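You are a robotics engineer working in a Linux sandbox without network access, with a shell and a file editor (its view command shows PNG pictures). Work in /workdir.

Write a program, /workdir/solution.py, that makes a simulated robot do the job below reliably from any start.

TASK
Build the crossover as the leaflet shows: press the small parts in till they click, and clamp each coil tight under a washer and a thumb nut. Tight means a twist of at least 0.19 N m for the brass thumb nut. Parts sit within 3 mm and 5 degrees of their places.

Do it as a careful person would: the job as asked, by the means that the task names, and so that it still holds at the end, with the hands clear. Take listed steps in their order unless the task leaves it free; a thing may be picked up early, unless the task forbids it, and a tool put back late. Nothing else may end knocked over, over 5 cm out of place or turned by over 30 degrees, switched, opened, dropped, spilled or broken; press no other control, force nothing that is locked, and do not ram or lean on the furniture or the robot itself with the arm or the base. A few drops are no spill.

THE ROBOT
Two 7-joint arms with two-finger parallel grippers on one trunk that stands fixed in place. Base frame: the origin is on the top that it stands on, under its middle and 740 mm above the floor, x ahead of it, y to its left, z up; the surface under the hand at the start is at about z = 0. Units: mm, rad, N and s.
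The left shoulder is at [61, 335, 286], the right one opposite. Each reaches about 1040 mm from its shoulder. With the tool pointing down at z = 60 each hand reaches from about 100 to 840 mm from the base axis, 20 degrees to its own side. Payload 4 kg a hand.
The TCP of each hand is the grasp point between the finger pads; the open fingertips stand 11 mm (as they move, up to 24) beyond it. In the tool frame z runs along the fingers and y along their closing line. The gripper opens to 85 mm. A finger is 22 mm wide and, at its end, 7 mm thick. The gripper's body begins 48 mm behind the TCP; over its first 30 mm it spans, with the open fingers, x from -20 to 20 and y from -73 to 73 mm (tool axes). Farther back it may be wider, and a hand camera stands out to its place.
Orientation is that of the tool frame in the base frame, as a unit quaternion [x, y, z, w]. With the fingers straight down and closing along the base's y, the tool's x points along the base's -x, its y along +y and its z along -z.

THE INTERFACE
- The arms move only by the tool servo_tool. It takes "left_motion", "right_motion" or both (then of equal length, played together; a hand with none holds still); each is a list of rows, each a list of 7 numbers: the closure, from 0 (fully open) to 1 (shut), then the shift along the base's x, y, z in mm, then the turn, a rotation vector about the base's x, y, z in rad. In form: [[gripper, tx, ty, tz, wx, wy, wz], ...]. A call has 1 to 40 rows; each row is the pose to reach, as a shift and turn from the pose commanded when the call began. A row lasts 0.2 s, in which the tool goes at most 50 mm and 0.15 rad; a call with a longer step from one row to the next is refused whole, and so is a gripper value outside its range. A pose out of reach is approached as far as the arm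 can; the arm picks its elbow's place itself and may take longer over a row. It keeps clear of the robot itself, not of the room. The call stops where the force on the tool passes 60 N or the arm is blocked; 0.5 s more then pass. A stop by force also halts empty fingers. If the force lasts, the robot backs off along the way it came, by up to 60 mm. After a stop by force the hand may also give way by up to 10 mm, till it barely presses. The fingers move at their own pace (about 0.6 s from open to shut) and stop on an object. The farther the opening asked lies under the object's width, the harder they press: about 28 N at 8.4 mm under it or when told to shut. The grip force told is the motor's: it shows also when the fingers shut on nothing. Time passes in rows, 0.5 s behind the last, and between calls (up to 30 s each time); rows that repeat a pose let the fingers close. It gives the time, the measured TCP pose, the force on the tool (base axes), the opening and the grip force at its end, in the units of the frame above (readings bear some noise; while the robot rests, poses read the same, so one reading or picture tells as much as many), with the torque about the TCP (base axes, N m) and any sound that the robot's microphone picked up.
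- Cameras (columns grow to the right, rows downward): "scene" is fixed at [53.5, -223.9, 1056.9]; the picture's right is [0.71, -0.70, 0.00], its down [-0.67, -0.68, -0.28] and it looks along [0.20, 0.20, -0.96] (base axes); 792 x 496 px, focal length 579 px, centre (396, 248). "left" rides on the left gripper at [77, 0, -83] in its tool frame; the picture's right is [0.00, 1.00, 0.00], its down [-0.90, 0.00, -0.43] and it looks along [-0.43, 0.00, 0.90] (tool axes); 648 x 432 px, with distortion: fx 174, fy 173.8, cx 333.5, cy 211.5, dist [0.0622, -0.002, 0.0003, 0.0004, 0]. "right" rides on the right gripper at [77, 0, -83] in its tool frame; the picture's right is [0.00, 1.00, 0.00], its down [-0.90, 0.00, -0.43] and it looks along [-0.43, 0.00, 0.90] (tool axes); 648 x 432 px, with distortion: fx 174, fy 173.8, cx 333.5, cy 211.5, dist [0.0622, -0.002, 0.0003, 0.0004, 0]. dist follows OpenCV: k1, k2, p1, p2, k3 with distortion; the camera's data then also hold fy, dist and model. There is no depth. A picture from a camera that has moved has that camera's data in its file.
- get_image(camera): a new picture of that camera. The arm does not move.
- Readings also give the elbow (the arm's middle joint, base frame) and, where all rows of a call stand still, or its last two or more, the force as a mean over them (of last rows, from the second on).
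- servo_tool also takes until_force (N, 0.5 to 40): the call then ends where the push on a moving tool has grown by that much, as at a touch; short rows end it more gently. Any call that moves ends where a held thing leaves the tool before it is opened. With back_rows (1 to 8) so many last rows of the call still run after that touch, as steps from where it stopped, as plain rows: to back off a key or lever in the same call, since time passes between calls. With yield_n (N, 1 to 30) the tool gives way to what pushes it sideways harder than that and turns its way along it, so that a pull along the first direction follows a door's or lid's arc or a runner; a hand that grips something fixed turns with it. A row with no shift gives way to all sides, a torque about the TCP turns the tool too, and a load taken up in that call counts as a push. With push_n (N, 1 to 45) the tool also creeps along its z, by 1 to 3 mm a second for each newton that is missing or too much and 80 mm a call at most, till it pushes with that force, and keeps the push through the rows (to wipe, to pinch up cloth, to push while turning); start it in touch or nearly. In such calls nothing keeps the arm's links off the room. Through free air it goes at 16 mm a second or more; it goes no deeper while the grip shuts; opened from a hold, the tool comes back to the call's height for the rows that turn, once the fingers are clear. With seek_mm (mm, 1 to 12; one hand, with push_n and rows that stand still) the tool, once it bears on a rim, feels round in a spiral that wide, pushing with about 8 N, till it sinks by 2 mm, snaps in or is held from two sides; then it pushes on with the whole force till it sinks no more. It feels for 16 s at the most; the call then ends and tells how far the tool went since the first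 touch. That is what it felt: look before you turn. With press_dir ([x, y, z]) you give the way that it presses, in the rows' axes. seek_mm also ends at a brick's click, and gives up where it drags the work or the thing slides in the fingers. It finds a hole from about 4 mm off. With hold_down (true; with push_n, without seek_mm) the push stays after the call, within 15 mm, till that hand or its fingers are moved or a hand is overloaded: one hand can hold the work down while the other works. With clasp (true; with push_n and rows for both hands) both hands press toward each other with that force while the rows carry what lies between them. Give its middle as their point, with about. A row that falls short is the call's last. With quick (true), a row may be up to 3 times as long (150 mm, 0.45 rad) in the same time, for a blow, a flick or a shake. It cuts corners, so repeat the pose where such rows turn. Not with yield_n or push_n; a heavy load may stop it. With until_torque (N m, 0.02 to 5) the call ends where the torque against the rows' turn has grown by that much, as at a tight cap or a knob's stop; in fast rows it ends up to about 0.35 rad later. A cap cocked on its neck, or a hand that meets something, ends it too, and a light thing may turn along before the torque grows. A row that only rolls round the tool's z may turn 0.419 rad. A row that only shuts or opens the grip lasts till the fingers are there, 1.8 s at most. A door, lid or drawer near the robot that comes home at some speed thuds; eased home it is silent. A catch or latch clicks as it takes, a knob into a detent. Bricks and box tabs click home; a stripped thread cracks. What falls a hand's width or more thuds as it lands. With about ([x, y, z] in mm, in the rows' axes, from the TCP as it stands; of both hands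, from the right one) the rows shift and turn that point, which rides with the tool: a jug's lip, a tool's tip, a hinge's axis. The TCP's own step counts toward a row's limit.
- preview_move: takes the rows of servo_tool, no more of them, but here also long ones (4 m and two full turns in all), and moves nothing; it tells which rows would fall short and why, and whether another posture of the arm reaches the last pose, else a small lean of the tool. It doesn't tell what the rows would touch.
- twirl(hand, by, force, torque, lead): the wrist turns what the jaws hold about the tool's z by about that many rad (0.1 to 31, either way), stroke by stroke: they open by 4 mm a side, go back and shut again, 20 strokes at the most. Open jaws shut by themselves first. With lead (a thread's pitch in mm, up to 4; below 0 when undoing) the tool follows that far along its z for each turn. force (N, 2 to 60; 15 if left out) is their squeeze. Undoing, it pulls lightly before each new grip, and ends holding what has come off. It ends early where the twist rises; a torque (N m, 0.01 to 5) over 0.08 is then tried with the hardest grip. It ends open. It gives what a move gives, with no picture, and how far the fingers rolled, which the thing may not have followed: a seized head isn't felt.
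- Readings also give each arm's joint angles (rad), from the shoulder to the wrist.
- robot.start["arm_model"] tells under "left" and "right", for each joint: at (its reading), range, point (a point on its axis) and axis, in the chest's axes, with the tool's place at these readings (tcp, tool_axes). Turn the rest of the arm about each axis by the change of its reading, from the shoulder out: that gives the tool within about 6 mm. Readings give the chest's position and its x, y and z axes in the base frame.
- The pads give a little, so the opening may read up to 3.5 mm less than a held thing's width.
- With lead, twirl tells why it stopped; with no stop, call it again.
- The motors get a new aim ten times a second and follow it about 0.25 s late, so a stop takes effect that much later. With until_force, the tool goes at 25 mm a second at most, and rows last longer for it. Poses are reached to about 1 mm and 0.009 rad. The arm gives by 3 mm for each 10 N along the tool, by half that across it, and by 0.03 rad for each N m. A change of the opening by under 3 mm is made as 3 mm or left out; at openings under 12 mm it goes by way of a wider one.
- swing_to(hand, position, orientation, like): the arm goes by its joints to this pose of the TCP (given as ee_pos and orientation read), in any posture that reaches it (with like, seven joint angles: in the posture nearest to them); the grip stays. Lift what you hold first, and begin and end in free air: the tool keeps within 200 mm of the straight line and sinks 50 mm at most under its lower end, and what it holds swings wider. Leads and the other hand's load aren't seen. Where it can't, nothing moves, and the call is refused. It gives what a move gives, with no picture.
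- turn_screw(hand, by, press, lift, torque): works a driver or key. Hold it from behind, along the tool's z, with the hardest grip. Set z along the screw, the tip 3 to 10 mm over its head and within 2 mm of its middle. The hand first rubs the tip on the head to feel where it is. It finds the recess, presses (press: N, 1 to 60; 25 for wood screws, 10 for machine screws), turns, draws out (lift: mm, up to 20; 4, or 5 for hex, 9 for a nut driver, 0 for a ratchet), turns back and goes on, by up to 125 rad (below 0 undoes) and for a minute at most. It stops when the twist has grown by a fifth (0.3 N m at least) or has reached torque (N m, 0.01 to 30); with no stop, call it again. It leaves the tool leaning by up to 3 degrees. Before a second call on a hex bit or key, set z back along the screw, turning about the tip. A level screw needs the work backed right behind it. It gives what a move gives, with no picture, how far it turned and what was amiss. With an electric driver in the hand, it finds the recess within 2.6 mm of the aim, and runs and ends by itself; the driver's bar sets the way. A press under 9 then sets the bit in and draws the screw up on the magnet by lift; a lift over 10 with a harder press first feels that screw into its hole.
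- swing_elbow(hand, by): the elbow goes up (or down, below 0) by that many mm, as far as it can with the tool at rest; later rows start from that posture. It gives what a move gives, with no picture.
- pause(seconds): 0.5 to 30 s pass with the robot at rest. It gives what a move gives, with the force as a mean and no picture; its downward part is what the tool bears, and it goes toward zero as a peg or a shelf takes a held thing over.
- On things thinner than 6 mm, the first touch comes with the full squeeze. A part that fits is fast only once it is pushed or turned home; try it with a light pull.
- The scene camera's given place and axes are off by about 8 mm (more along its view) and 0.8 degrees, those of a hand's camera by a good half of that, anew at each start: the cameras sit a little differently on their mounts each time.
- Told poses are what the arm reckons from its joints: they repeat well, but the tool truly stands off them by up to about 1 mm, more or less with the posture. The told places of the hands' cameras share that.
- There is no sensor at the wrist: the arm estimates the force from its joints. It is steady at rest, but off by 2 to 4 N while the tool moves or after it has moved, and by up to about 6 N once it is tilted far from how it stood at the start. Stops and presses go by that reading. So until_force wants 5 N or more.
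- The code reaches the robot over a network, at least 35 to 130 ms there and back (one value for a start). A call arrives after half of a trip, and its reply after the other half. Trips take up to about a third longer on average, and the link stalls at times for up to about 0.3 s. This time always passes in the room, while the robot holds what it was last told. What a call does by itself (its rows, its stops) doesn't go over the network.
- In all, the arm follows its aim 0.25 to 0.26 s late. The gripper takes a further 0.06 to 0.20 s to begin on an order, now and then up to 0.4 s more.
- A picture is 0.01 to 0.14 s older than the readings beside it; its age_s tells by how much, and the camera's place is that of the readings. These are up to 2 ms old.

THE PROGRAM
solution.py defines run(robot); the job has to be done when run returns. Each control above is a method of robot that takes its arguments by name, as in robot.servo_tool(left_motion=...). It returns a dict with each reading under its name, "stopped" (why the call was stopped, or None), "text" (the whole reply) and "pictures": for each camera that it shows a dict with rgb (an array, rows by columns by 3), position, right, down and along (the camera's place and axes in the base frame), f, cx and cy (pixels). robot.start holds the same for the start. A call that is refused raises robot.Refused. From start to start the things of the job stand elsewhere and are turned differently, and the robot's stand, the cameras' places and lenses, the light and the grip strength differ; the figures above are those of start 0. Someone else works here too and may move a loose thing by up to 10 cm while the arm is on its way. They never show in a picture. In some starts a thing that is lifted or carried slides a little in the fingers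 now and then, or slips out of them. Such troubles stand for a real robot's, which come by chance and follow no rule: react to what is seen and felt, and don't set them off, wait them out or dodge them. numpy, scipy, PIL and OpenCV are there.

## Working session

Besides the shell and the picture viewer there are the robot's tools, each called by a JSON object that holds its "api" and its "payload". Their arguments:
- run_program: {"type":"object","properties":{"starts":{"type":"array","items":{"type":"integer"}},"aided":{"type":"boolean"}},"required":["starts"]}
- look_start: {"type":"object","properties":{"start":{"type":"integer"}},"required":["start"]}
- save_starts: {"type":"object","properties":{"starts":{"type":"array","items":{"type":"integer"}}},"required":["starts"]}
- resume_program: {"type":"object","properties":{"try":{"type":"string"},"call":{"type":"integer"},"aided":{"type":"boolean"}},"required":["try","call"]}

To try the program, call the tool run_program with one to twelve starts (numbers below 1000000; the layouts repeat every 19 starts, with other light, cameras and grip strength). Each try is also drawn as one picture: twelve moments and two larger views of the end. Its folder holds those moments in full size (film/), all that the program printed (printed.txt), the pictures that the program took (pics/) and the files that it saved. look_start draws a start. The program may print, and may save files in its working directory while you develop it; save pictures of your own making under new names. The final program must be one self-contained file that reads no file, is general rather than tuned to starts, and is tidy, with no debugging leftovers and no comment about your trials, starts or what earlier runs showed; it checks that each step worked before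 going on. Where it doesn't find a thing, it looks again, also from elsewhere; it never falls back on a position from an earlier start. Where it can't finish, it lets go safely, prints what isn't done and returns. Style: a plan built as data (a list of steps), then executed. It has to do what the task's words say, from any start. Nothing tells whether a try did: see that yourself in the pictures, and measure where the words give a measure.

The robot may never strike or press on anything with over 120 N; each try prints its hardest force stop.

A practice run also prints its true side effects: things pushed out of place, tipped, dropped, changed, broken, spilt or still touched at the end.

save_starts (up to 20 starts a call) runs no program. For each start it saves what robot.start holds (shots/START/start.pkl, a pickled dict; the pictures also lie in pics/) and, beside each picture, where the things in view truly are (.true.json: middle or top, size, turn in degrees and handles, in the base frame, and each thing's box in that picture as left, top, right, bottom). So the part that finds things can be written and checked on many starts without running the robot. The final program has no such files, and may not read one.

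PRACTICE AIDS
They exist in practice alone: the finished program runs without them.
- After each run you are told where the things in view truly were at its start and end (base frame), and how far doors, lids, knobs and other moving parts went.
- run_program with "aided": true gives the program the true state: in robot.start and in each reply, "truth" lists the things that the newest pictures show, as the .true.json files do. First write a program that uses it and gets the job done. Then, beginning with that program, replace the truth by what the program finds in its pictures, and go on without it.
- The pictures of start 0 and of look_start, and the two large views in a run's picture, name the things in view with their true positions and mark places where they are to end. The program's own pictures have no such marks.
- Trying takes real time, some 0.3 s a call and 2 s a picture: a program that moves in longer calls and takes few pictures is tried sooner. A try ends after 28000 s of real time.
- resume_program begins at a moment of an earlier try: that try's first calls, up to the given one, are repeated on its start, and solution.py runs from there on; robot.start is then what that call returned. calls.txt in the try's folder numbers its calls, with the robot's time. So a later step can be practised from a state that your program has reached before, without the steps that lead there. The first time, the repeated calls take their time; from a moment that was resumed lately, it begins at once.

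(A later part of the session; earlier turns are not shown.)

```bash
cd /workdir && cat src/40_vision* src/50_hand* src/55_world*
```

```text
# ---------------------------------------------------------------- pictures

# Chroma is log(blue / green) + i log(red / green), less the bench's. Hues: direction from grey, reach, least strength.
GREY = 0.15 - 0.11j
HUES = {"blue": (-0.75, 0.4, 0.15), "green": (-2.3, 0.14, 0.25), "yellow": (3.0, 0.2, 0.27),
        "brass": (2.92, 0.24, 0.22), "orange": (2.38, 0.17, 0.35), "red": (1.66, 0.25, 0.2)}


class View:
    """A hand camera's picture, with the tool frame at which it was taken."""

    def __init__(self, picture, tcp, opening, mount, bench):
        self.rgb = np.ascontiguousarray(picture["rgb"], np.uint8)
        told = Rotation.from_matrix(np.array([picture[k] for k in ("right", "down", "along")]).T)
        self.tool = frame(tcp, told.as_matrix() @ CAMERA_MOUNT[:3, :3].T)
        self.opening, self.mount, self.bench = opening, mount, bench
        self.focal = np.array([picture["f"], picture.get("fy", picture["f"])])
        self.centre = np.array([picture["cx"], picture["cy"]]) - 0.5
        self.dist = np.array(picture.get("dist", np.zeros(5)), float)

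    @property
    def eye(self):
        return (self.tool @ self.mount)[:3, 3]

    def project(self, points):
        local = apply(inverse(self.tool @ self.mount), points)
        depth = np.maximum(local[..., 2], 1e-3)
        x, y = local[..., 0] / depth, local[..., 1] / depth
        k1, k2, p1, p2, k3 = self.dist
        r2 = np.minimum(x * x + y * y, 10)
        gain = 1 + r2 * (k1 + r2 * (k2 + r2 * k3))
        bent = [x * gain + 2 * p1 * x * y + p2 * (r2 + 2 * x * x),
                y * gain + 2 * p2 * x * y + p1 * (r2 + 2 * y * y)]
        return np.clip(np.stack(bent, axis=-1) * self.focal + self.centre, -5000, 5000)

    def sample(self, pixels, image=None):
        """The picture's values at a two-dimensional array of pixels."""
        image = self.rgb if image is None else image
        return cv2.remap(image, pixels.astype(np.float32), None, cv2.INTER_LINEAR).astype(np.float32)

    def share_of(self, colour, pixels):
        return self.sample(pixels, self.colours[colour]) / 255

    def colours(self):
        """How much each pixel has of each colour, up to 255; the bench's tan serves as the white balance."""
        logs = np.log(self.rgb + np.float32(3))
        light = logs.mean(axis=2)
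        logs = cv2.GaussianBlur(logs, (0, 0), 0.6) - np.log(self.bench + 3, dtype=np.float32)
        chroma = logs[..., 2] - logs[..., 1] + 1j * (logs[..., 0] - logs[..., 1])
        strength, hue = np.abs(chroma - GREY), np.angle(chroma - GREY)
        maps = {name: ramp(strength, least, least + 0.15) * ramp(np.abs(wrap(hue - middle)), reach + 0.12, reach)
                for name, (middle, reach, least) in HUES.items()}
        lighter = light - cv2.medianBlur((light * 40).astype(np.uint8), 61) / np.float32(40)
        maps["plain"] = ramp(np.abs(chroma), 0.06, 0.12) * ramp(strength, 0.25, 0.16)
        maps["white"] = maps["plain"] * ramp(lighter, 0.05, 0.25)
        maps["coil"] = np.maximum(maps["orange"], maps["plain"] - maps["white"])
        for name, reach in (("blue", 9), ("yellow", 9), ("red", 9), ("brass", 25)):
            near = cv2.dilate(cv2.blur(maps[name], (3, 3)), np.ones((reach, reach), np.uint8))
            maps[name] = np.maximum(maps[name], np.minimum(near, maps["white"]))  # glare and lettering
        return {name: (255 * values).round().astype(np.uint8) for name, values in maps.items()}

    def open_mask(self):
        """1 where the hand itself doesn't block the view."""
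        mask = np.ones(self.rgb.shape[:2], np.uint8)
        mask[:3] = mask[-3:] = mask[:, :3] = mask[:, -3:] = 0
        tip, half = fingertip(self.opening), self.opening / 2
        pieces = [grid((-22, 22), (-75, 75), (-48, -80))]
        for side in (-1, 1):
            pad = grid((-12, 12), (half - 0.7, half + 8), (tip + 1, tip - 38))
            knuckle = grid((-14, 14), (half + 2, half + 29), (tip - 35, tip - 52))
            links = np.vstack([knuckle, grid((-21, 21), (5, 75), [-60])])
            pieces += [piece * (1, side, 1) for piece in (pad, np.vstack([pad[::2] + (0, 3, 0), knuckle]), links)]
        for piece in pieces:
            hull = cv2.convexHull(self.project(apply(self.tool, piece)).round().astype(np.int32))
            cv2.fillConvexPoly(mask, hull, 0)
        return mask


def plan_points(origin, x_range, y_range, z, step):
    """A level grid of points in a frame, rows along y."""
    x, y = np.meshgrid(np.arange(*x_range, step), np.arange(*y_range, step))
    return apply(origin, np.dstack([x, y, np.full(x.shape, z)]))


def peak(values):
    """The index of the highest value of each row, between samples too."""
    rows = np.arange(len(values))
    index = np.clip(values.argmax(axis=1), 1, values.shape[1] - 2)
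    before, top, after = (values[rows, index + k] for k in (-1, 0, 1))
    return index + np.clip(0.5 * (after - before) / np.maximum(2 * top - before - after, 1e-6), -1, 1)


def find_board(views):
    """The rough frame of the green board, its front toward the robot; None if it isn't seen."""
    step = 4
    points = plan_points(np.eye(4), (-100, 900), (-600, 600), BOARD_TOP, step)
    green = np.zeros(points.shape[:2], np.float32)
    for view in views:
        red, middle, blue = np.moveaxis(view.rgb.astype(np.float32), 2, 0)
        score = np.clip(((middle - np.maximum(red, blue)) / (middle + 20) - 0.04) / 0.1, 0, 1)
        green = np.maximum(green, view.sample(view.project(points), score))
    patch = plan_points(np.eye(4), (-180, 181), (-180, 181), 0, step)
    best = (0.45, None)
    for yaw in np.radians(np.arange(0, 180, 1.5)):
        outside = (np.abs(patch @ spin(UP, yaw))[..., :2] - BOARD_HALF).max(axis=2)
        inner, rim = outside < 0, (outside >= 0) & (outside < 24)
        score = cv2.filter2D(green, -1, (inner / inner.sum() - rim / rim.sum()).astype(np.float32))
        if score.max() > best[0]:
            middle = points.reshape(-1, 3)[score.argmax()]
            away = middle @ level(yaw + np.pi / 2) > 0
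            best = (score.max(), level_frame(*middle[:2], 0, yaw if away else yaw + np.pi))
    return best[1]


def board_lines():
    """Points on the board's white rings and pale rim, with their normals and weights."""
    circle = ring(1, 0, 60)
    points = [circle * radius + (x, y, BOARD_TOP) for x, y, radius in PRINTED_RINGS]
    normals = [circle, circle]
    along = np.linspace(-0.97, 0.97, 30)[:, None]
    for normal in ring(1, 0, 4):
        points.append((normal + along * np.cross(UP, normal)) * (*BOARD_HALF, 0) + BOARD_TOP * UP)
        normals.append(np.tile(normal, (len(along), 1)))
    return np.vstack(points), np.vstack(normals), np.repeat([1.0, 0.5], 120)


def match_lines(view, board):
    """The board's frame in this view alone, by trying shifts and turns round the given one."""
    points = board_lines()[0]
    bright = cv2.morphologyEx(view.rgb.min(axis=2), cv2.MORPH_TOPHAT, np.ones((7, 7), np.uint8)) * view.open_mask
    response = cv2.GaussianBlur(np.minimum(bright, 60).astype(np.float32), (0, 0), 1.2)
    for span, step in ((20, 2.5), (3, 1)):
        steps, tries = np.arange(-span, span + 0.1, step), []
        for yaw, z in grid(steps[::2] / 300, steps):
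            turned, shifts = board @ level_frame(0, 0, 0, yaw), grid(steps, steps, [z])
            score = view.sample(view.project(apply(turned, points) + shifts[:, None]), response).mean(axis=1)
            tries.append((score.max(), frame(shifts[score.argmax()]) @ turned))
        board = max(tries, key=lambda t: t[0])[1]
    return board


def measure_lines(view, board, reach):
    """Where the board's lines lie in the picture: their indices, pixels and pixel normals."""
    points, normals, _ = board_lines()
    pixels = view.project(apply(board, points))
    along = view.project(apply(board, points + 0.2 * np.cross(UP, normals))) - pixels
    along /= np.linalg.norm(along, axis=1, keepdims=True) + 1e-9
    across = along[:, ::-1] * (1, -1)
    offsets = np.arange(-reach - 3, reach + 3.1, 0.25)
    line = pixels[:, None] + across[:, None] * offsets[:, None]
    grey = view.rgb.min(axis=2).astype(np.float32)
    profile = sum(view.sample(line + k * along[:, None], grey) for k in (-1, 0, 1)) / 3
    profile = cv2.GaussianBlur(profile, (13, 1), 2.0)
    before, middle, after = profile[:, :-24], profile[:, 12:-12], profile[:, 24:]
    index = peak(middle - (before + after) / 2)
    height = (middle - np.maximum(before, after))[np.arange(len(index)), index.round().astype(int)]
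    found = pixels + across * (index * 0.25 - reach)[:, None]
    good = (height > 14) & (np.abs(index * 0.25 - reach) < reach - 0.2)
    good &= view.sample(line, view.open_mask).all(axis=1)
    return np.flatnonzero(good), found[good], across[good]


def line_misses(view, board, lines):
    points, _, weights = board_lines()
    index, pixels, across = lines
    return ((view.project(apply(board, points[index])) - pixels) * across).sum(axis=1) * weights[index]


def calibrate(views, board):
    """Fits a camera's mount and the board's frame to its views; None if they don't agree."""
    seen = [match_lines(view, board) for view in views]
    spread = np.array([6, 6, 8, 0.01, 0.01, 0.01, 50, 50, 0.7, 0.2])

    def unpack(x):
        for view in views:
            view.mount = CAMERA_MOUNT @ nudge(x[:6])
        return board @ level_frame(*x[6:])

    def misses(x):
        fitted = unpack(x)
        return np.concatenate([line_misses(view, fitted, found) for view, found in zip(views, lines)])

    x = np.zeros(10)
    for reach in (3, 2.5, 2):
        lines = [measure_lines(view, guess, reach) for view, guess in zip(views, seen)]
        if sum(len(index) for index, _, _ in lines) < 40 * len(views):
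            return None
        for loss in ("soft_l1", "cauchy"):
            x = least_squares(lambda x: np.r_[misses(x), x / spread], x, loss=loss, f_scale=0.5, x_scale=spread).x
        seen = [unpack(x)] * len(views)
    return (views[0].mount, seen[0]) if np.median(np.abs(misses(x))) < 0.45 else None

# ---------------------------------------------------------------- driving a hand

HOVER = 36
SWING_STAGE = np.array([1.2, 1.2, 1.2, 1.2, 1.6, 1.2, 3.2])


class Failure(Exception):
    """The job can't go on."""


class Trouble(Failure):
    """Something didn't work this time; the step may be tried again."""


class Refusal(Trouble):
    """The robot refused a call, and nothing moved."""


class Hand:
    """One arm with its gripper and camera. The rig holds the newest readings."""

    def __init__(self, rig, name):
        self.rig, self.name = rig, name
        self.side = 1 if name == "left" else -1
        self.chain = Chain(rig.readings, name)
        self.aim_opening(self.opening)
        self.aim = self.tool  # the frame from which the next rows count
        self.mount = CAMERA_MOUNT
        self.bench = None    # the bench's colour as its camera sees it
        self.board = None    # the board's frame as this arm reckons it
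        self.part = None     # what it holds
        self.held = None     # that part's frame in the tool frame
        self.origin = None   # and where it was taken from
        self.berth = None    # its posture while the other hand works

    def reading(self, what):
        return self.rig.readings[f"{self.name}_{what}"]

    @property
    def tool(self):
        return frame(self.reading("ee_pos"), Rotation.from_quat(self.reading("orientation")).as_matrix())

    @property
    def pose(self):
        return tool_pose(self.tool)

    @property
    def angles(self):
        return np.array(self.reading("joint angles"))

    @property
    def opening(self):
        return self.reading("grip_width")

    @property
    def other(self):
        return next(hand for hand in self.rig.hands if hand is not self)

    @property
    def parked(self):
        return self.berth is not None and np.linalg.norm(self.tool - self.chain.forward(self.berth)[0]) < 15

    def give_up_part(self):
        """Notes that the held part is about where the hand had it last, and gives it."""
        part, self.part = self.part, None
        part.place, part.doubted = self.tool @ self.held, True
        return part

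    def look(self):
        picture = self.rig.robot.get_image(camera=self.name)["pictures"][self.name]
        return View(picture, self.tool[:3, 3], self.opening, self.mount, self.bench)

    def call(self, control, target=None, **arguments):
        """Calls a control that moves this hand; rows count from its target, or from where it stopped."""
        reply = self.rig.call(control, **arguments)
        self.aim = self.tool if reply["stopped"] or target is None else target
        if self.part and self.opening < min(self.part.kind.size) - 4:
            part = self.give_up_part()
            part.place[2, 3] = 0
            raise Trouble(f"the {part.kind.name} slipped out of the fingers")
        return reply

    def servo(self, poses, **options):
        targets = [tool_frame(pose) for pose in poses]
        rows = [[self.closure, *(target[:3, 3] - self.aim[:3, 3]).tolist(),
                 *turn_between(self.aim[:3, :3], target[:3, :3]).tolist()] for target in targets]
        return self.call("servo_tool", targets[-1], **{f"{self.name}_motion": rows}, **options)

    def rows_to(self, pose, step):
        start = tool_pose(self.aim)
        poses = between([start, facing_like(pose, start)], step)
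        return [poses[first:first + 20] for first in range(0, len(poses), 20)]

    def check(self, reply):
        if reply["stopped"]:
            raise Trouble(f"the {self.name} hand stopped: {reply['stopped']}")

    def go(self, pose, step=22.0):
        """Goes straight to a pose through free air."""
        for _ in range(3):
            for poses in self.rows_to(pose, step):
                self.check(self.servo(poses))
            if np.linalg.norm(self.pose[:3] - pose[:3]) < 1.3:
                return
            self.aim = self.tool
        if np.linalg.norm(self.pose[:3] - pose[:3]) > 4:
            raise Trouble(f"the {self.name} hand fell short")

    def swing(self, angles, tool=None):
        """Goes by the joints to a posture, in stages that keep it on the straight line between the angles."""
        count = 1 + int(np.abs((angles - self.angles) / SWING_STAGE).max())
        stages = np.linspace(self.angles, angles, 1 + count)[1:]
        targets = [self.chain.forward(stage)[0] for stage in stages]
        targets[-1] = targets[-1] if tool is None else tool
        for stage, target in zip(stages, targets):
            try:
                reply = self.call("swing_to", target, hand=self.name, position=target[:3, 3].tolist(),
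                                  orientation=Rotation.from_matrix(target[:3, :3]).as_quat().tolist(),
                                  like=stage.tolist())
            except Refusal:
                for step in np.linspace(self.angles, stage, 7)[1:-1]:
                    self.go(tool_pose(self.chain.forward(step)[0]))
                self.go(tool_pose(target))
            else:
                self.check(reply)

    def drive(self, route, opening=None):
        """Follows a route; an empty hand may take another opening once it has risen."""
        if route.rise[2] > self.pose[2] + 1:
            self.go(route.rise)
        if opening is not None:
            self.set_opening(opening)
        for angles in route.postures[:-1]:
            self.swing(angles)
        self.swing(route.postures[-1], tool_frame(route.above))
        if route.goal[2] < route.above[2] - 1:
            self.go(route.goal)

    def feel_to(self, pose, force=10, step=4.0):
        """Goes down to a nearby pose but stops at a touch, and then doesn't press; tells whether it touched."""
        if any(self.servo(poses, until_force=force)["stopped"] for poses in self.rows_to(pose, step)):
            return True
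        held_up = self.pose[2] > pose[2] + 2
        if held_up:
            self.servo([self.pose])
        return held_up

    def aim_opening(self, opening):
        """Sets the opening that the next rows ask for."""
        self.closure = float(np.clip(1 - opening / FULL_OPENING, 0, 1))

    def set_opening(self, opening):
        self.aim_opening(opening)
        self.servo([tool_pose(self.aim)])

    def grips(self, width):
        """Shuts the fingers, and tells whether they stopped on something of this width."""
        self.set_opening(0)
        return -3.6 < self.opening - width < 1.6

    def rise(self, by=HOVER):
        for poses in self.rows_to(raised(self.pose, by), 12.0):
            self.check(self.servo(poses))


class Rig:
    def __init__(self, robot):
        self.robot, self.readings = robot, robot.start
        self.clicked = False  # whether a part was heard to click since this was last cleared
        self.hands = [Hand(self, name) for name in ("left", "right")]

    def call(self, control, **arguments):
        try:
            self.readings = getattr(self.robot, control)(**arguments)
        except self.robot.Refused as refusal:
            raise Refusal(f"{control} was refused: {refusal}") from None
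        self.clicked |= any(word in str(self.readings.get("heard")) for word in ("snap", "click"))
        return self.readings

# ---------------------------------------------------------------- the bench and its parts

PART_NORMALS = np.vstack([ALL_ROUND, spin(UP, np.pi / 8).dot(ring(1, 0, 8).T).T])


class Part:
    def __init__(self, kind, place):
        self.kind, self.place = kind, place
        self.fitting = None   # where it is fitted, once it is
        self.doubted = False  # whether the last look at its place didn't show it

    @property
    def middle(self):
        return self.place[:3, 3]

    def solid(self):
        return moved_solid(solid_round(outer_points(self.kind), PART_NORMALS), self.place)


def part_balls(kind):
    points = outer_points(kind)
    points = points if kind.shape == "block" else points[::3]
    return np.vstack([with_radius(points, 0), with_radius(points * (0, 1, 1), 0), [0, 0, 0, min(kind.size) / 2]])


def leaflet_points(leaflet, half=LEAFLET_HALF):
    return apply(leaflet, [(x, y, z) for x in (-half, half) for y, z in LEAFLET_PROFILE])


def fitting_solid(step):
    (x, y, _), top = step.seat, FITTING_TOPS[step.fitting]
    if step.kind.shape == "disc":
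        return column_solid(x, y, 3.5, top)
    length, width = np.array(step.kind.size[:2]) / 2 + (4 if step.kind.shape == "tube" else 0)
    return box_solid(x - length, x + length, y - width, y + width, top)


class World:
    """What is known of the bench. Till the leaflet is measured, it gets all the room it may take."""

    def __init__(self, board):
        self.board, self.parts = board, []
        self.leaflet, self.leaflet_half = board @ frame((0, 195, 0)), LEAFLET_HALF + 100
        self.fixed = ROBOT_SOLIDS + [moved_solid(box_solid(*box), board) for box in BENCH_BOXES]
        self.fittings = {step.fitting: moved_solid(fitting_solid(step), board) for step in PLAN}

    def loose(self, kind=None):
        return [part for part in self.parts if part.fitting is None and kind in (None, part.kind)]

    def missing(self):
        return Counter(step.kind for step in PLAN) - Counter(part.kind for part in self.parts)

    def furniture(self):
        face = (0, LEAFLET_PROFILE[0][1] - LEAFLET_PROFILE[1][1], LEAFLET_PROFILE[1][0] - LEAFLET_PROFILE[0][0])
        normals = np.vstack([ALL_ROUND, grid((-200, 0, 200), [0], [0]) + face]) @ self.leaflet[:3, :3].T
        return self.fixed + [solid_round(leaflet_points(self.leaflet, self.leaflet_half), normals)]

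    def solids(self, without=None, fitting=""):
        """Everything but the bench top; a part, or a fitting with what is on it, may be left out."""
        return (self.furniture() + [solid for name, solid in self.fittings.items() if name != fitting]
                + [part.solid() for part in self.parts if part is not without and part.fitting != fitting])

    def support(self, points):
        """The height of the bench, or of the board or plate on it, under each point."""
        x, y, _ = np.moveaxis(apply(inverse(self.board), points), -1, 0)
        return np.max([top * ((x0 < x) & (x < x1) & (y0 < y) & (y < y1)) for x0, x1, y0, y1, top in BENCH_BOXES[:7]],
                      axis=0)
```

```bash
cd /workdir && cat src/57_parts*
```

```text
# ---------------------------------------------------------------- finding the parts

Sighting = namedtuple("Sighting", "score kind place")
PLAN_STEP = 2.5
STILL_THERE, SEEN = 0.3, 0.4  # the scores that confirm a known part and add a new one
DOUBTED, UNSEEN = 0.42, 1.5  # the scores of a known part that isn't confirmed, and of one out of view
ODD = 0.12  # what it costs a sighting to lie in an unusual way


def bench_colour(views, board):
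    points = apply(board, np.vstack([grid(range(-260, -150, 6), range(-150, 60, 6), [0]),
                                     grid(range(-150, 260, 6), range(-200, -125, 6), [0])]))
    samples = []
    for view in views:
        pixels = view.project(points)[None]
        samples.append(view.sample(pixels)[view.sample(pixels, view.open_mask) > 0])
    samples = np.vstack(samples) + 1
    return np.median(samples / samples[:, 1:2], axis=0) * np.median(samples[:, 1])


def plan_view(views, points, names, hidden=None, widest=1.05):
    """Some colour maps at a grid of points, blended from the views that see them most steeply."""
    total, weights = np.zeros((*points.shape[:2], len(names)), np.float32), np.full(points.shape[:2], 1e-6)
    for view in views:
        steepness = unit(view.eye - points)[..., 2]
        inside = steepness > np.cos(widest)
        if not inside.any():
            continue
        window = np.ix_(inside.any(axis=1), inside.any(axis=0))
        pixels = view.project(points[window])
        weight = view.sample(pixels, view.open_mask) * (inside * steepness ** 6)[window]
        if hidden:
            some = points[window][::4, ::4]
            free = hidden.in_sight(view.eye, some.reshape(-1, 3) + 5 * UP).reshape(some.shape[:2])
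            weight *= cv2.resize(free.astype(np.float32), weight.shape[::-1]) > 0.99
        total[window] += np.dstack([view.share_of(name, pixels) * weight for name in names])
        weights[window] += weight
    return dict(zip(names, np.moveaxis(total / weights[..., None].astype(np.float32), 2, 0)))


def match_shape(plan, reach, outside, yaws):
    """For each point of a plan view, how well a shape stands out from its rim there, and at which yaw."""
    cells = np.ceil(reach / PLAN_STEP + 4) * PLAN_STEP
    patch = plan_points(np.eye(4), (-cells, cells + 1), (-cells, cells + 1), 0, PLAN_STEP)
    scores = []
    for yaw in yaws:
        distance = outside(patch @ spin(UP, yaw))
        inner, rim = distance < 0, (distance > 2) & (distance < 9)
        scores.append(cv2.filter2D(plan, -1, (inner / inner.sum() - rim / rim.sum()).astype(np.float32)))
    return np.max(scores, axis=0), np.asarray(yaws)[np.argmax(scores, axis=0)]


def find_leaflet(world, views):
    """The frame of the standing leaflet, from the white margin along its foot; None if it isn't seen."""
    def outside(points):
        return np.where(points[..., 1] > 10, 99, np.maximum(np.abs(points[..., 0]) - LEAFLET_HALF, -points[..., 1]))

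    points = plan_points(world.board, (-400, 400), (92, 270), 0, PLAN_STEP)
    plan = plan_view(views, points, ["plain"], widest=1.25)["plain"]
    scores, yaws = match_shape(plan, LEAFLET_HALF, outside, np.arange(-0.3, 0.3, 0.01))
    best = np.unravel_index(scores.argmax(), scores.shape)
    foot = frame(points[best], world.board[:3, :3] @ spin(UP, yaws[best]))
    return foot @ frame((0, -LEAFLET_PROFILE[0][0] - 4, 0)) if scores[best] > 0.3 else None


def prism_edges(corners, low, high):
    """Rows for points on an upright prism's edges: place, stretch of edge, and the normals of the two faces."""
    sides = np.roll(corners, -1, axis=0) - corners
    normals = unit(np.cross(sides, UP))
    lines = [(corner + z * UP, side, normal, up * UP)
             for corner, side, normal in zip(corners, sides, normals) for z, up in ((low, -1), (high, 1))]
    lines += [(corner + low * UP, (high - low) * UP, before, after)
              for corner, before, after in zip(corners, np.roll(normals, 1, axis=0), normals)]
    rows = []
    for start, stretch, *faces in lines:
        count = int(np.ceil(np.linalg.norm(stretch) / 3))
        rows += [(start + stretch * (k + 0.5) / count, stretch / count, *faces) for k in range(count)]
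    return np.array(rows)


@functools.cache
def part_edges(kind):
    x, y, z = np.array(kind.size) / 2
    if kind.shape == "block":
        return prism_edges(np.array([(-x, -y, 0), (x, -y, 0), (x, y, 0), (-x, y, 0)]), -z, z)
    if kind.shape == "tube":
        bands = [(point * y + side * (x - FUSE_CAP) * UP, np.cross(UP, point) * 2, point, point)
                 for point in ring(1, 0, 24) for side in (-1, 1) if kind == FUSE]
        return np.array([*prism_edges(ring(y, 0, 24), -x, x), *bands])[..., ::-1]
    hole = [(point * HOLE_RADIUS + side * z * UP, np.cross(UP, point) * 4, side * UP, side * UP)
            for point in ring(1, 0, 16) for side in (-1, 1)]
    return np.vstack([prism_edges(ring(x, 0, 40), -z + NUT_HUB * (kind == NUT), z), hole])


def visible_lines(kind, eye):
    """What an eye in a part's frame sees of it: points, their stretches, ways outward and kinds of line."""
    points, stretches, first, second = np.moveaxis(part_edges(kind), 1, 0)
    facing = [((eye - points) * face).sum(axis=1) > 0 for face in (first, second)]
    outline = facing[0] ^ facing[1]
    shown = outline | facing[0] & facing[1] & (np.abs((first * second).sum(axis=1) - 0.75) > 0.245)
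    lines = [points[shown], stretches[shown], (first + second)[shown], np.where(outline, "outline", "crease")[shown]]
    if kind.pitch:
        pins = np.vstack([pin_points(kind, out) for out in (2.5, 4, 5.5, 7)])
        pins = pins[Obstacles([solid_round(body_points(kind) * 1.1, ALL_ROUND)]).in_sight(eye, pins)]
        more = [pins, np.tile(3 * UP, (len(pins), 1)), pins * (1, 0, 0), np.full(len(pins), "pin")]
        lines = [np.concatenate(pair) for pair in zip(lines, more)]
    return lines


def line_evidence(view, kind, place, moves, reach):
    """For each line of a part in a view: its weight, how it shifts with the moves, and the evidence across it."""
    points, stretches, outward, sorts = visible_lines(kind, apply(inverse(place), view.eye))
    pixels = view.project(apply(place, points))
    along = 10 * (view.project(apply(place, points + stretches / 10)) - pixels)
    lengths = np.linalg.norm(along, axis=1) + 1e-6
    along /= lengths[:, None]
    across = along[:, ::-1] * (1, -1)
    across *= np.sign(((view.project(apply(place, points + outward / 10)) - pixels) * across).sum(axis=1))[:, None]
    shifts = np.array([10 * ((view.project(apply(place @ nudge(move / 10), points)) - pixels) * across).sum(axis=1)
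                       for move in moves])
    span = int(4 * reach * np.abs(shifts).sum(axis=0).max().clip(0, 40)) + 16
    line = pixels[:, None] + across[:, None] * np.arange(-span, span + 1)[:, None] / 4
    shade = np.sqrt(sum(view.sample(line + k * along[:, None]) for k in (-0.8, 0, 0.8)) / 3)
    shade = cv2.GaussianBlur(shade, (9, 1), 1.5)
    colour = view.share_of(kind.colour, line)

    def beside(values, by):
        return np.roll(values, by, axis=1), np.roll(values, -by, axis=1)

    step = np.linalg.norm(np.subtract(*beside(shade, 2)), axis=2)
    step = step / (step + 1.0)
    evidence = 2 * (step - cv2.GaussianBlur(step, (33, 1), 8))
    inside, outside = beside(cv2.blur(colour, (9, 1)), 6)
    evidence += 0.7 * (inside - outside) * (sorts == "outline")[:, None]
    ridge = np.linalg.norm(np.median([np.zeros_like(shade)] + [shade - side for side in beside(shade, 7)], axis=0), axis=2)
    evidence = np.where((sorts == "pin")[:, None], 3 * ridge / (ridge + 0.6) - 1, evidence)
    clear = cv2.erode(view.sample(line, view.open_mask), np.ones((1, 13), np.uint8))
    return lengths * clear[:, span], shifts, evidence * clear


def fit_part(views, kind, place, moves, stiffness=0.0):
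    """Moves a part, by up to these moves in its own frame, till its lines match; gives the score and the place."""
    moves = np.array(moves, float)
    tries = grid(*[np.linspace(-1, 1, {1: 21, 2: 15, 3: 11, 4: 7}.get(len(moves), 5))] * len(moves))
    moved, score = np.zeros(len(moves)), 0.0
    for reach in (1, 0.3, 0.1):
        total, weight = np.zeros(len(tries)), 1e-6
        for view in views:
            weights, shifts, evidence = line_evidence(view, kind, place, moves, reach)
            index = np.clip(4 * reach * tries @ shifts + evidence.shape[1] / 2, 0, evidence.shape[1] - 1).astype(int)
            total += evidence[np.arange(len(weights)), index] @ weights
            weight += weights.sum()
        best = np.argmax(total / weight - stiffness * np.linalg.norm(moved + reach * tries, axis=1))
        moved, score = moved + reach * tries[best], total[best] / weight
        place = place @ nudge(reach * tries[best] @ moves)
    return score, place


def round_axis(kind):
    return {"tube": np.array([1.0, 0, 0]), "disc": UP, "block": np.zeros(3)}[kind.shape]


def moves_of(kind, axes, shifts, turns):
    """Shifts along and turns about these axes in a part's frame, without those that wouldn't show."""
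    moves = [np.r_[by * axis, 0, 0, 0] for axis, by in zip(axes, shifts) if by]
    return moves + [np.r_[0, 0, 0, by * axis] for axis, by in zip(axes, turns) if by and abs(axis @ round_axis(kind)) < 0.9]


def best_views(views, kind, place, hidden):
    """The few views that show a part at this place best."""
    corners, ranked = apply(place, body_points(kind)), []
    for view in views:
        way = view.eye - place[:3, 3]
        share, detail = view.sample(view.project(corners)[None], view.open_mask).mean(), way[2] / (way @ way)
        central = -unit(way) @ (view.tool @ view.mount)[:3, 2] > 0.6
        if central and share > 0.6 and detail > 1 / 650 and hidden.in_sight(view.eye, place[None, :3, 3] + 8 * UP)[0]:
            ranked.append((share ** 3 * detail, view))
    ranked.sort(key=lambda pair: -pair[0])
    return [view for rank, view in ranked[:3] if rank > 0.3 * ranked[0][0]]


def lying_turns(kind):
    """The ways in which a part can lie, each with the turns that keep its outline, the usual way first."""
    quarter, half = spin((1, 0, 0), np.pi / 2), spin(UP, np.pi)
    on_end = spin((0, 1, 0), np.pi / 2)
    ways = {"tube": [[np.eye(3)], [on_end]], "disc": [[np.eye(3)], [quarter]],
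            "block": [[quarter, half @ quarter], [quarter @ quarter], [on_end, half @ on_end]]}[kind.shape]
    return [turns for turns in ways if np.abs(turns[0][2]) @ kind.size < 2.5 * min(kind.size)]


def guesses(world, views, hidden):
    """Where the plan view shows something of a part's colour and outline: kinds with rough places."""
    ground = plan_points(world.board, WORK_AREA[:2], WORK_AREA[2:], 0, PLAN_STEP)
    ground[..., 2] = world.support(ground)
    names = sorted({step.kind.colour for step in PLAN})
    plans = {z: plan_view(views, ground + z * UP, names, hidden) for z in (10, 22)}
    for kind in dict.fromkeys(step.kind for step in PLAN):
        for turns in lying_turns(kind):
            half = np.abs(turns[0]) @ kind.size / 2
            circle = abs(turns[0][2] @ round_axis(kind)) > 0.9

            def outside(points):
                return np.linalg.norm(points, axis=2) - half[0] if circle else (np.abs(points) - half)[..., :2].max(axis=2)

            plan = plans[10 if half[2] < 10 else 22][kind.colour]
            scores, yaws = match_shape(plan, np.hypot(*half[:2]), outside, [0] if circle else np.arange(12) * np.pi / 12)
            peaks = (scores > 0.35) & (scores == cv2.dilate(scores, np.ones((11, 11), np.uint8)))
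            for point, yaw in zip(ground[peaks], yaws[peaks]):
                for turn in turns:
                    yield kind, frame(point + half[2] * UP, world.board[:3, :3] @ spin(UP, yaw) @ turn)


def fit_lying(views, kind, place, height):
    """Fits a part that lies as given, but with its lowest corner at this height."""
    place = frame(UP * (height - apply(place, body_points(kind))[:, 2].min())) @ place
    return fit_part(views, kind, place, moves_of(kind, place[:3, :3], (6, 6, 0), (0, 0, 0.2)))[1]


def fit_leaning(views, kind, place, height):
    """Fits a part that has one end or side up on something, and its lowest corner at this height."""
    for _ in range(2):
        moves = moves_of(kind, place[:3, :3], (5, 5, 0), (0, 0, 0)) + moves_of(kind, np.eye(3), (0, 0, 0), [0.3] * 3)
        place = fit_part(views, kind, place, moves)[1]
        ray = place[:3, 3] - views[0].eye
        place = frame(ray / ray[2] * (height - apply(place, body_points(kind))[:, 2].min())) @ place
    return place


def rate(views, kind, place):
    """How surely a part lies there. The views may disagree by the little that the arms misjudge."""
    moves = moves_of(kind, place[:3, :3], (2, 2, 0), (0, 0, 0))
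    score = np.average([fit_part([view], kind, place, moves)[0] for view in views], weights=(3, 2, 1)[:len(views)])
    usual = abs(place[2, :3] @ lying_turns(kind)[0][0][2]) > 0.985
    return score - ODD * (not (usual or kind.shape == "tube" and abs(place[2, 0]) < 0.15))


def sight_at(world, views, kind, place, hidden):
    """The best fit of a part that lies near a rough place; None if no view shows that place."""
    views = best_views(views, kind, place, hidden)
    if not views:
        return None
    heights = set(world.support(apply(place, body_points(kind))))
    places = [fit_lying(views, kind, place, height) for height in heights]
    if len(heights) > 1 or np.all(np.abs(apply(inverse(world.board), place[:3, 3])[:2]) < BOARD_HALF):
        places.append(fit_leaning(views, kind, frame(5 * UP) @ places[0], min(heights)))
    return max((Sighting(rate(views, kind, place), kind, place) for place in places), key=lambda seen: seen.score)


def overlaps(part, others):
    core = with_radius(apply(part.place, part_balls(part.kind)[:, :3] * 0.6), 0)
    return any(np.linalg.norm(other.middle - part.middle) < 60 and Obstacles([other.solid()]).clearance(core) < 0
               for other in others)


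def best_reading(found, kinds):
    """From scored parts that may overlap, those that together explain the most, at most one for each wanted kind."""
    sites = []
    for score, part in sorted(found, key=lambda pair: -pair[0]):
        site = next((site for site in sites if overlaps(part, [site[0][1]])), None)
        if site is None:
            sites.append(site := [])
        site.append((score, part))
    # A fuse's outline also fits on a resistor, but not the other way round.
    sites = [[pair for pair in site if pair[1].kind != FUSE or all(part.kind != RESISTOR for _, part in site)]
             for site in sites]
    table = [[next((pair for pair in site if pair[1].kind == kind), (0, None)) for site in sites] for kind in kinds]
    gains = np.array([[max(0, score - 0.2) for score, _ in row] for row in table]).reshape(len(kinds), len(sites))
    return [table[row][column][1] for row, column in zip(*linear_sum_assignment(-gains)) if gains[row, column]]


def update_parts(world, views):
    """Takes in what these views show: known parts are followed or put in doubt, and new ones are added."""
    fitted = [part for part in world.parts if part.fitting]
    hidden = Obstacles(world.furniture() + [part.solid() for part in fitted])
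    fittings = Obstacles(list(world.fittings.values()))

    def in_the_open(place):
        middle = with_radius(place[None, :3, 3], 0)
        return hidden.clearance(middle) > 2 and fittings.clearance(middle) > -3

    found = []
    for part in world.loose():
        seen = sight_at(world, views, part.kind, part.place, hidden)
        if seen is None:
            found.append((DOUBTED if part.doubted else UNSEEN, part))
        elif seen.score > STILL_THERE:
            part.place, part.doubted = seen.place, False
            found.append((seen.score + 0.04, part))
        else:
            part.doubted = True
            found.append((DOUBTED, part))
    for kind, place in guesses(world, views, hidden):
        seen = in_the_open(place) and sight_at(world, views, kind, place, hidden)
        if seen and seen.score > SEEN and in_the_open(seen.place):
            found.append((seen.score, Part(kind, seen.place)))
    world.parts = fitted
    world.parts = fitted + best_reading(found, list(world.missing().elements()))


def measure_carried(view, kind, held):
    """A carried part's frame in the fingers, which is new only where the picture clearly shows that it has slid.
    The picture gives the line of sight to the part, which has most likely come to that line by sinking."""
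    place = view.tool @ held
    across = unit(np.cross(view.tool[:3, 1], place[:3, 3] - view.eye))
    way = across * (1, 1, 10)
    sinking = np.r_[place[:3, :3].T @ unit(way) * -np.sign(way[2]), 0, 0, 0]
    firm = fit_part([view], kind, place, [0.8 * sinking])[0]
    score, slid = fit_part([view], kind, place @ nudge(4 * sinking), [2.4 * sinking])
    return inverse(view.tool) @ slid if score > firm + 0.15 else held
```

```bash
cd /workdir && cat src/60_plan*
```

```text
# ---------------------------------------------------------------- planning

# A route rises straight to a pose, swings through some postures to above its goal and comes straight down.
Route = namedtuple("Route", "rise postures above goal arrival")
Grasp = namedtuple("Grasp", "pose held width opening rank")
Move = namedtuple("Move", "hand part grasp route rest")   # rest: where it is laid down first, if at all
SWING_LEVEL = 72
DETOURS = [(380, 170), (300, 230), (480, 200), (300, 340), (420, 340)]   # radius and height
LEVERS = np.array([600, 600, 300, 500, 300, 330, 90])
GRASP_TILTS = (0, -0.3, 0.3, -0.6, 0.6, -0.8, 0.75, -0.92, -1.04)
GRASP_SHIFTS = (0, 4, -4, 7.5, -7.5)
RESTING_TILTS = (-1.1, 0.8)
BENCH_TOP = np.array([[0.0, 0.0, 1.0, 0.0]])


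class Space:
    """The room that one hand has among some obstacles, with a given opening and load."""

    def __init__(self, hand, obstacles, opening, kind=None, held=None):
        self.hand, self.obstacles = hand, obstacles
        self.balls = hand_balls(opening)
        if kind is not None:
            self.balls = np.vstack([self.balls, moved_balls(part_balls(kind), held)])

    def gap(self, pose):
        return self.obstacles.clearance(moved_balls(self.balls, tool_frame(pose)))

    def arm_gap(self, angles):
        return self.obstacles.clearance(self.hand.chain.link_balls(self.hand.chain.forward(angles)[1]))

    def posture_gap(self, angles):
        tool, places, _ = self.hand.chain.forward(angles)
        return self.obstacles.clearance(np.vstack([moved_balls(self.balls, tool), self.hand.chain.link_balls(places)]))

    def follow(self, angles, start, end, margin):
        """The angles after a straight move; None if the arm can't make it or the hand comes too near something."""
        for pose in between([start, end]):
            angles = self.hand.chain.reach(angles, tool_frame(pose))
            if angles is None or self.gap(pose) < margin:
                return None
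        return angles

    def can_swing(self, start, end):
        """Whether the straight line between two postures keeps clear and doesn't dip; it may leave a tight spot."""
        margin = min(16, self.posture_gap(start) - 1.5, self.posture_gap(end) - 1.5)
        line = np.linspace(start, end, 3 + int(np.abs(end - start) @ LEVERS / 30))
        heights = [self.hand.chain.forward(angles)[0][2, 3] for angles in (start, end, *line[2::5])]
        return (min(heights) > min(heights[:2]) - 25
                and all(self.posture_gap(angles) > max(margin, 2) for angles in (end, *line[4::8], *line[4:]))
                and all(self.posture_gap(angles) > margin for angles in line[:4]))

    def aloft(self, pose):
        """Poses near this one from which a swing may begin: with the hand and its load above all parts, if it can be."""
        balls = moved_balls(self.balls, tool_frame(pose))
        up = max(0, SWING_LEVEL - (balls[:, 2] - balls[:, 3]).min())
        return [raised(pose, up), backed(pose, up / np.cos(pose[4])), raised(pose, up + 50), backed(pose, 50), pose]

    def ways(self, start, end):
        """Postures to go through between two others, the shortest ways first."""
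        yield [end]
        middle = (start + end) / 2
        for stops in ([middle], [start, end], [start], [end], [start, np.r_[middle[:6], start[6]], end],
                      [start, np.r_[middle[:6], start[6]], np.r_[middle[:6], end[6]], end]):
            for radius, height in DETOURS:
                yield [self.hand.chain.upright(stop, radius, height) for stop in stops] + [end]

    def endings(self, goal, onward):
        """The poses and postures from which the hand can come straight to a goal, and go on from there."""
        for above in self.aloft(goal):
            found = []
            for angles in self.hand.chain.postures(above):
                arrival = self.follow(angles, above, goal, min(4, self.gap(goal) - 1))
                last = None if arrival is None else onward(arrival)
                if last is not None and min(self.arm_gap(arrival), self.arm_gap(last)) > 12:
                    found.append((above, angles, arrival))
            if found:
                return found
        return []

    def route(self, start, angles, goal, onward=lambda angles: angles, endings=None):
        """A free way from a pose and its angles to a goal; None if there is none."""
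        endings = sorted(endings or self.endings(goal, onward), key=lambda end: np.abs(end[1] - angles).sum())
        for (above, end, arrival), rise in itertools.product(endings, self.aloft(start)):
            first = angles if np.allclose(rise, start) else self.follow(angles, start, rise, min(4, self.gap(start) - 1))
            for postures in self.ways(first, end) if first is not None else ():
                if all(self.can_swing(*leg) for leg in zip([first] + postures, postures)):
                    return Route(rise, postures, above, goal, arrival)
        return None


def in_reach(hand, pose):
    return any(map(hand.chain.allows, hand.chain.rough_postures(pose)))


def grip_lines(kind):
    """Where the jaws may close on a part: the line and its middle in the part's frame, the width and a cost."""
    middle = np.zeros(3)
    if kind.shape == "disc":
        return [(line, middle, kind.size[0], 0) for line in ring(1, 0, 16)[:8]] + [(UP, middle, kind.size[2], 0)]
    lines = [(line, middle, width, 0) for line, width in zip(np.eye(3), kind.size)]
    if 0 < kind.pitch < 2 * FINGER_HALF:
        lines[2] = (UP, -UP * PIN_LENGTH / 2, kind.size[2] + PIN_LENGTH, 3)
    return lines


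def grasp_poses(part):
    """Each way to set the pads on a part as it lies: the tool's pose, the part's width and a cost."""
    kind, rotation = part.kind, part.place[:3, :3]
    heights = apply(part.place, body_points(kind))[:, 2]
    lowest = heights.min() + 1.8
    axis = rotation @ round_axis(kind)
    for line, middle, width, cost in grip_lines(kind):
        closing, middle = rotation @ line, apply(part.place, middle)
        if abs(closing[2]) > 0.45:
            continue
        curved = axis.any() and abs(axis[2]) < 0.7 and abs(axis @ closing) < 0.5
        if curved:
            lows = [middle[2] - kind.size[1] / 2 + kind.grip]
        else:
            lows = [max(lowest, heights.max() - min(kind.size) + kind.grip), middle[2] + 1]
        for sign, tilt, low in itertools.product((1, -1), GRASP_TILTS, lows):
            if low > heights.max() - 4.5 or kind.pitch and line[2] and abs(tilt) > 0.6:
                continue
            pose = np.array([0, 0, 0, heading(sign * closing) - np.pi / 2, tilt, np.arcsin(sign * closing[2])])
            tips = grid((-FINGER_HALF, FINGER_HALF), (-width / 2, width / 2), [fingertip(width)])
            tips = apply(tool_frame(pose), tips)
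            pose[:2] = (middle - tips.mean(axis=0) + level(pose[3]) * FINGER_HALF * np.cos(tilt) * tilt)[:2]
            pose[2] = max(low - curved * 2 * FINGER_HALF * abs(np.sin(tilt)), lowest) - tips[:, 2].min()
            yield pose, width, cost + 2 * (low > lows[0]) + abs(tilt) * (2 if curved else 1)


def grasp_gap(hand, obstacles, pose, width, opening):
    """The room round the hand as it comes down open and as it shuts."""
    gaps = [Space(hand, obstacles, opening).gap(raised(pose, up)) for up in (0, HOVER / 2, HOVER)]
    return min(gaps + [Space(hand, obstacles, width).gap(pose)])


def centred(held, planned):
    """A part's frame in the hand once the jaws have squared it and drawn it to their middle."""
    turn = turn_between(planned[:3, :3], held[:3, :3])[1]
    return frame((held[0, 3], planned[1, 3], held[2, 3]), spin((0, 1, 0), turn) @ planned[:3, :3])


def tool_poses_at(place, kind, held, tilts):
    """The tool's poses that bring a held part to a place, with the hand level and tilted within limits."""
    poses = []
    for symmetry in symmetries(kind):
        tool = place @ symmetry @ inverse(held)
        if tool[2, 2] < -0.3 and abs(tool[2, 1]) < 0.06:
            poses.append(tool_pose(tool))
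    return [pose for pose in poses if tilts[0] <= pose[4] <= tilts[1]]


def seat_poses(step, board, held):
    if step.kind.shape == "tube" and abs(held[1, 0]) > 0.5 or step.kind.pitch and abs(held[1, 2]) > 0.5:
        return []
    tilts = (-0.1, 0.72) if step.kind.pitch else (-0.07, 0.07)
    return tool_poses_at(board @ frame(step.seat), step.kind, held, tilts)


def seat_hover(step):
    """How far over its seat a part clears the fitting."""
    lowest = step.seat[2] + outer_points(step.kind)[:, 2].min()
    return FITTING_TOPS[step.fitting] + 7 - lowest


def resting_place(kind, x, y, yaw):
    if kind.shape == "block":
        return level_frame(x, y, kind.size[1] / 2, yaw) @ frame((0, 0, 0), spin((1, 0, 0), np.pi / 2))
    return level_frame(x, y, kind.size[2] / 2, yaw)


class Planner:
    """Chooses the hand, the grasp and, for a part that lies awkwardly, a better place to lay it."""

    def __init__(self, rig, world):
        self.rig, self.world = rig, world
        self.failed = []  # the moves that went wrong in this step

    def doubts(self, hand, pose, opening):
        """What speaks against a grasp: a long turn, a shoulder that the robot may shun, and like ones that failed."""
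        cramped = Space(hand, Obstacles(SHOULDERS), opening).gap(pose) < 13
        near = (20, 20, 20, 0.2, 0.1, 1)
        failed = sum(move.hand is hand and all(np.abs(facing_like(move.grasp.pose, pose) - pose) < near)
                     for move in self.failed)
        return 0.1 * abs(wrap(pose[3] - hand.pose[3])) + 3 * cramped + 1.5 * failed

    def obstacles(self, hand, without=None, fitting="", more=(BENCH_TOP,)):
        """The other arm counts at its berth, since it goes there first."""
        return Obstacles(self.world.solids(without, fitting) + list(more), hand.other.chain.balls(hand.other.berth))

    def grasps(self, hand, part, without, wanted):
        """The wanted grasps that are in reach and have room, the best first."""
        obstacles, found = self.obstacles(hand, without, more=()), []
        for middle, width, cost in grasp_poses(part):
            balls = moved_balls(hand_balls(width), tool_frame(middle))
            if (balls[:, 2] - balls[:, 3] * 1.1).min() < 1 or not in_reach(hand, middle):
                continue
            for aside in GRASP_SHIFTS:
                pose = np.r_[middle[:3] + aside * np.cos(middle[4]) * level(middle[3]), middle[3:]]
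                held = inverse(tool_frame(pose)) @ part.place
                if not wanted(held):
                    break
                gap, play = max((min(grasp_gap(hand, obstacles, pose, width, width + play), play / 2), play)
                                for play in (14, 10, 7, 5))
                if gap > 1.2:
                    rank = min(gap, 5) - cost - 0.25 * abs(aside) - self.doubts(hand, pose, width + play)
                    found.append(Grasp(pose, held, width, width + play, rank))
                if gap > 4 or gap < -9:
                    break
        return sorted(found, key=lambda grasp: -grasp.rank)

    def delivery(self, hand, part, held, width, start, angles, goals, hover, fitting=""):
        """The first goal to which the held part can be carried and lowered, with the route to above it."""
        carrying = Space(hand, self.obstacles(hand, part), width, part.kind, held)
        leaving = Space(hand, self.obstacles(hand, part, fitting), width + 8)

        def effort(goal):
            return min((np.abs(end - angles).sum() + 1.2 * abs(end[6]) for end in hand.chain.rough_postures(goal)
                        if hand.chain.allows(end)), default=np.inf)

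        for goal in sorted(goals, key=effort):
            over = raised(goal, hover)
            if in_reach(hand, goal) and min(leaving.gap(goal), carrying.gap(over) - 2) > 1:
                route = carrying.route(start, angles, over, lambda end: leaving.follow(end, over, raised(goal, -1), -1))
                if route:
                    return goal, route
        return None

    def approach(self, hand, part, without, grasp):
        """The route to the hover pose of a grasp that the arm can come down to; None if there is none."""
        space = Space(hand, self.obstacles(hand, without, more=(part.solid(), BENCH_TOP)), grasp.opening)
        hover = raised(grasp.pose, HOVER)
        return space.route(hand.pose, hand.angles, hover, lambda end: space.follow(end, hover, grasp.pose, -np.inf))

    def hands_for(self, point):
        return sorted(self.rig.hands, key=lambda hand: 60 * hand.parked - hand.side * point[1])

    def direct_move(self, step, part, without, least_rank, tries=4):
        for hand in self.hands_for(part.middle):
            def goals(held):
                return [pose for pose in seat_poses(step, hand.board, held) if in_reach(hand, pose)]

            for grasp in self.grasps(hand, part, without, goals)[:tries]:
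                route = grasp.rank >= least_rank and self.approach(hand, part, without, grasp)
                if route and self.delivery(hand, without, grasp.held, grasp.width, route.goal, route.arrival,
                                           goals(grasp.held), seat_hover(step), step.fitting):
                    return Move(hand, part, grasp, route, None)
        return None

    def free_places(self, kind, near, without):
        """Places on the bare bench with room round them, the nearest first."""
        spots = apply(self.world.board, grid(np.arange(-360, 361, 40), np.arange(-330, 91, 40), [12]))
        obstacles = Obstacles(self.world.solids(without))
        spots = [spot for spot in spots if obstacles.clearance(np.r_[spot, 0][None]) > kind.size[0] / 2 + 24]
        spots.sort(key=lambda spot: np.linalg.norm((spot - near[:3])[:2]) + 0.5 * np.linalg.norm(spot - (220, 0, 0)))
        yaws = {"disc": 1, "tube": 2, "block": 12}[kind.shape]
        turn = np.pi / 2 if kind.shape == "tube" else np.pi / 6
        return [resting_place(kind, *spot[:2], k * turn) for spot in spots for k in range(yaws)]

    def resting_move(self, step, part):
        grasps = [(hand, grasp) for hand in self.hands_for(part.middle)
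                  for grasp in self.grasps(hand, part, part, lambda held: True)]
        grasps.sort(key=lambda pair: -pair[1].rank)
        places = self.free_places(part.kind, part.middle, part)

        @functools.cache
        def good(index):
            return self.direct_move(step, Part(part.kind, places[index]), part, 3, tries=2) is not None

        routes = ((hand, grasp, self.approach(hand, part, part, grasp)) for hand, grasp in grasps)
        for hand, grasp, route in itertools.islice((entry for entry in routes if entry[2]), 10):
            for index, place in enumerate(places):
                goals = [goal for goal in tool_poses_at(place, part.kind, grasp.held, RESTING_TILTS) if in_reach(hand, goal)]
                if goals and good(index) and self.delivery(hand, part, grasp.held, grasp.width, route.goal,
                                                           route.arrival, goals, HOVER):
                    return Move(hand, part, grasp, route, place)
        return None

    def choose(self, step):
        parts = sorted(self.world.loose(step.kind),
                       key=lambda part: np.linalg.norm(part.middle - apply(self.world.board, step.seat)))
        ways = [lambda part: self.direct_move(step, part, part, 1.5),
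                lambda part: self.resting_move(step, part),
                lambda part: self.direct_move(step, part, part, -5)]
        for way, part in itertools.product(ways, parts):
            move = way(part)
            if move:
                return move
        return None
```

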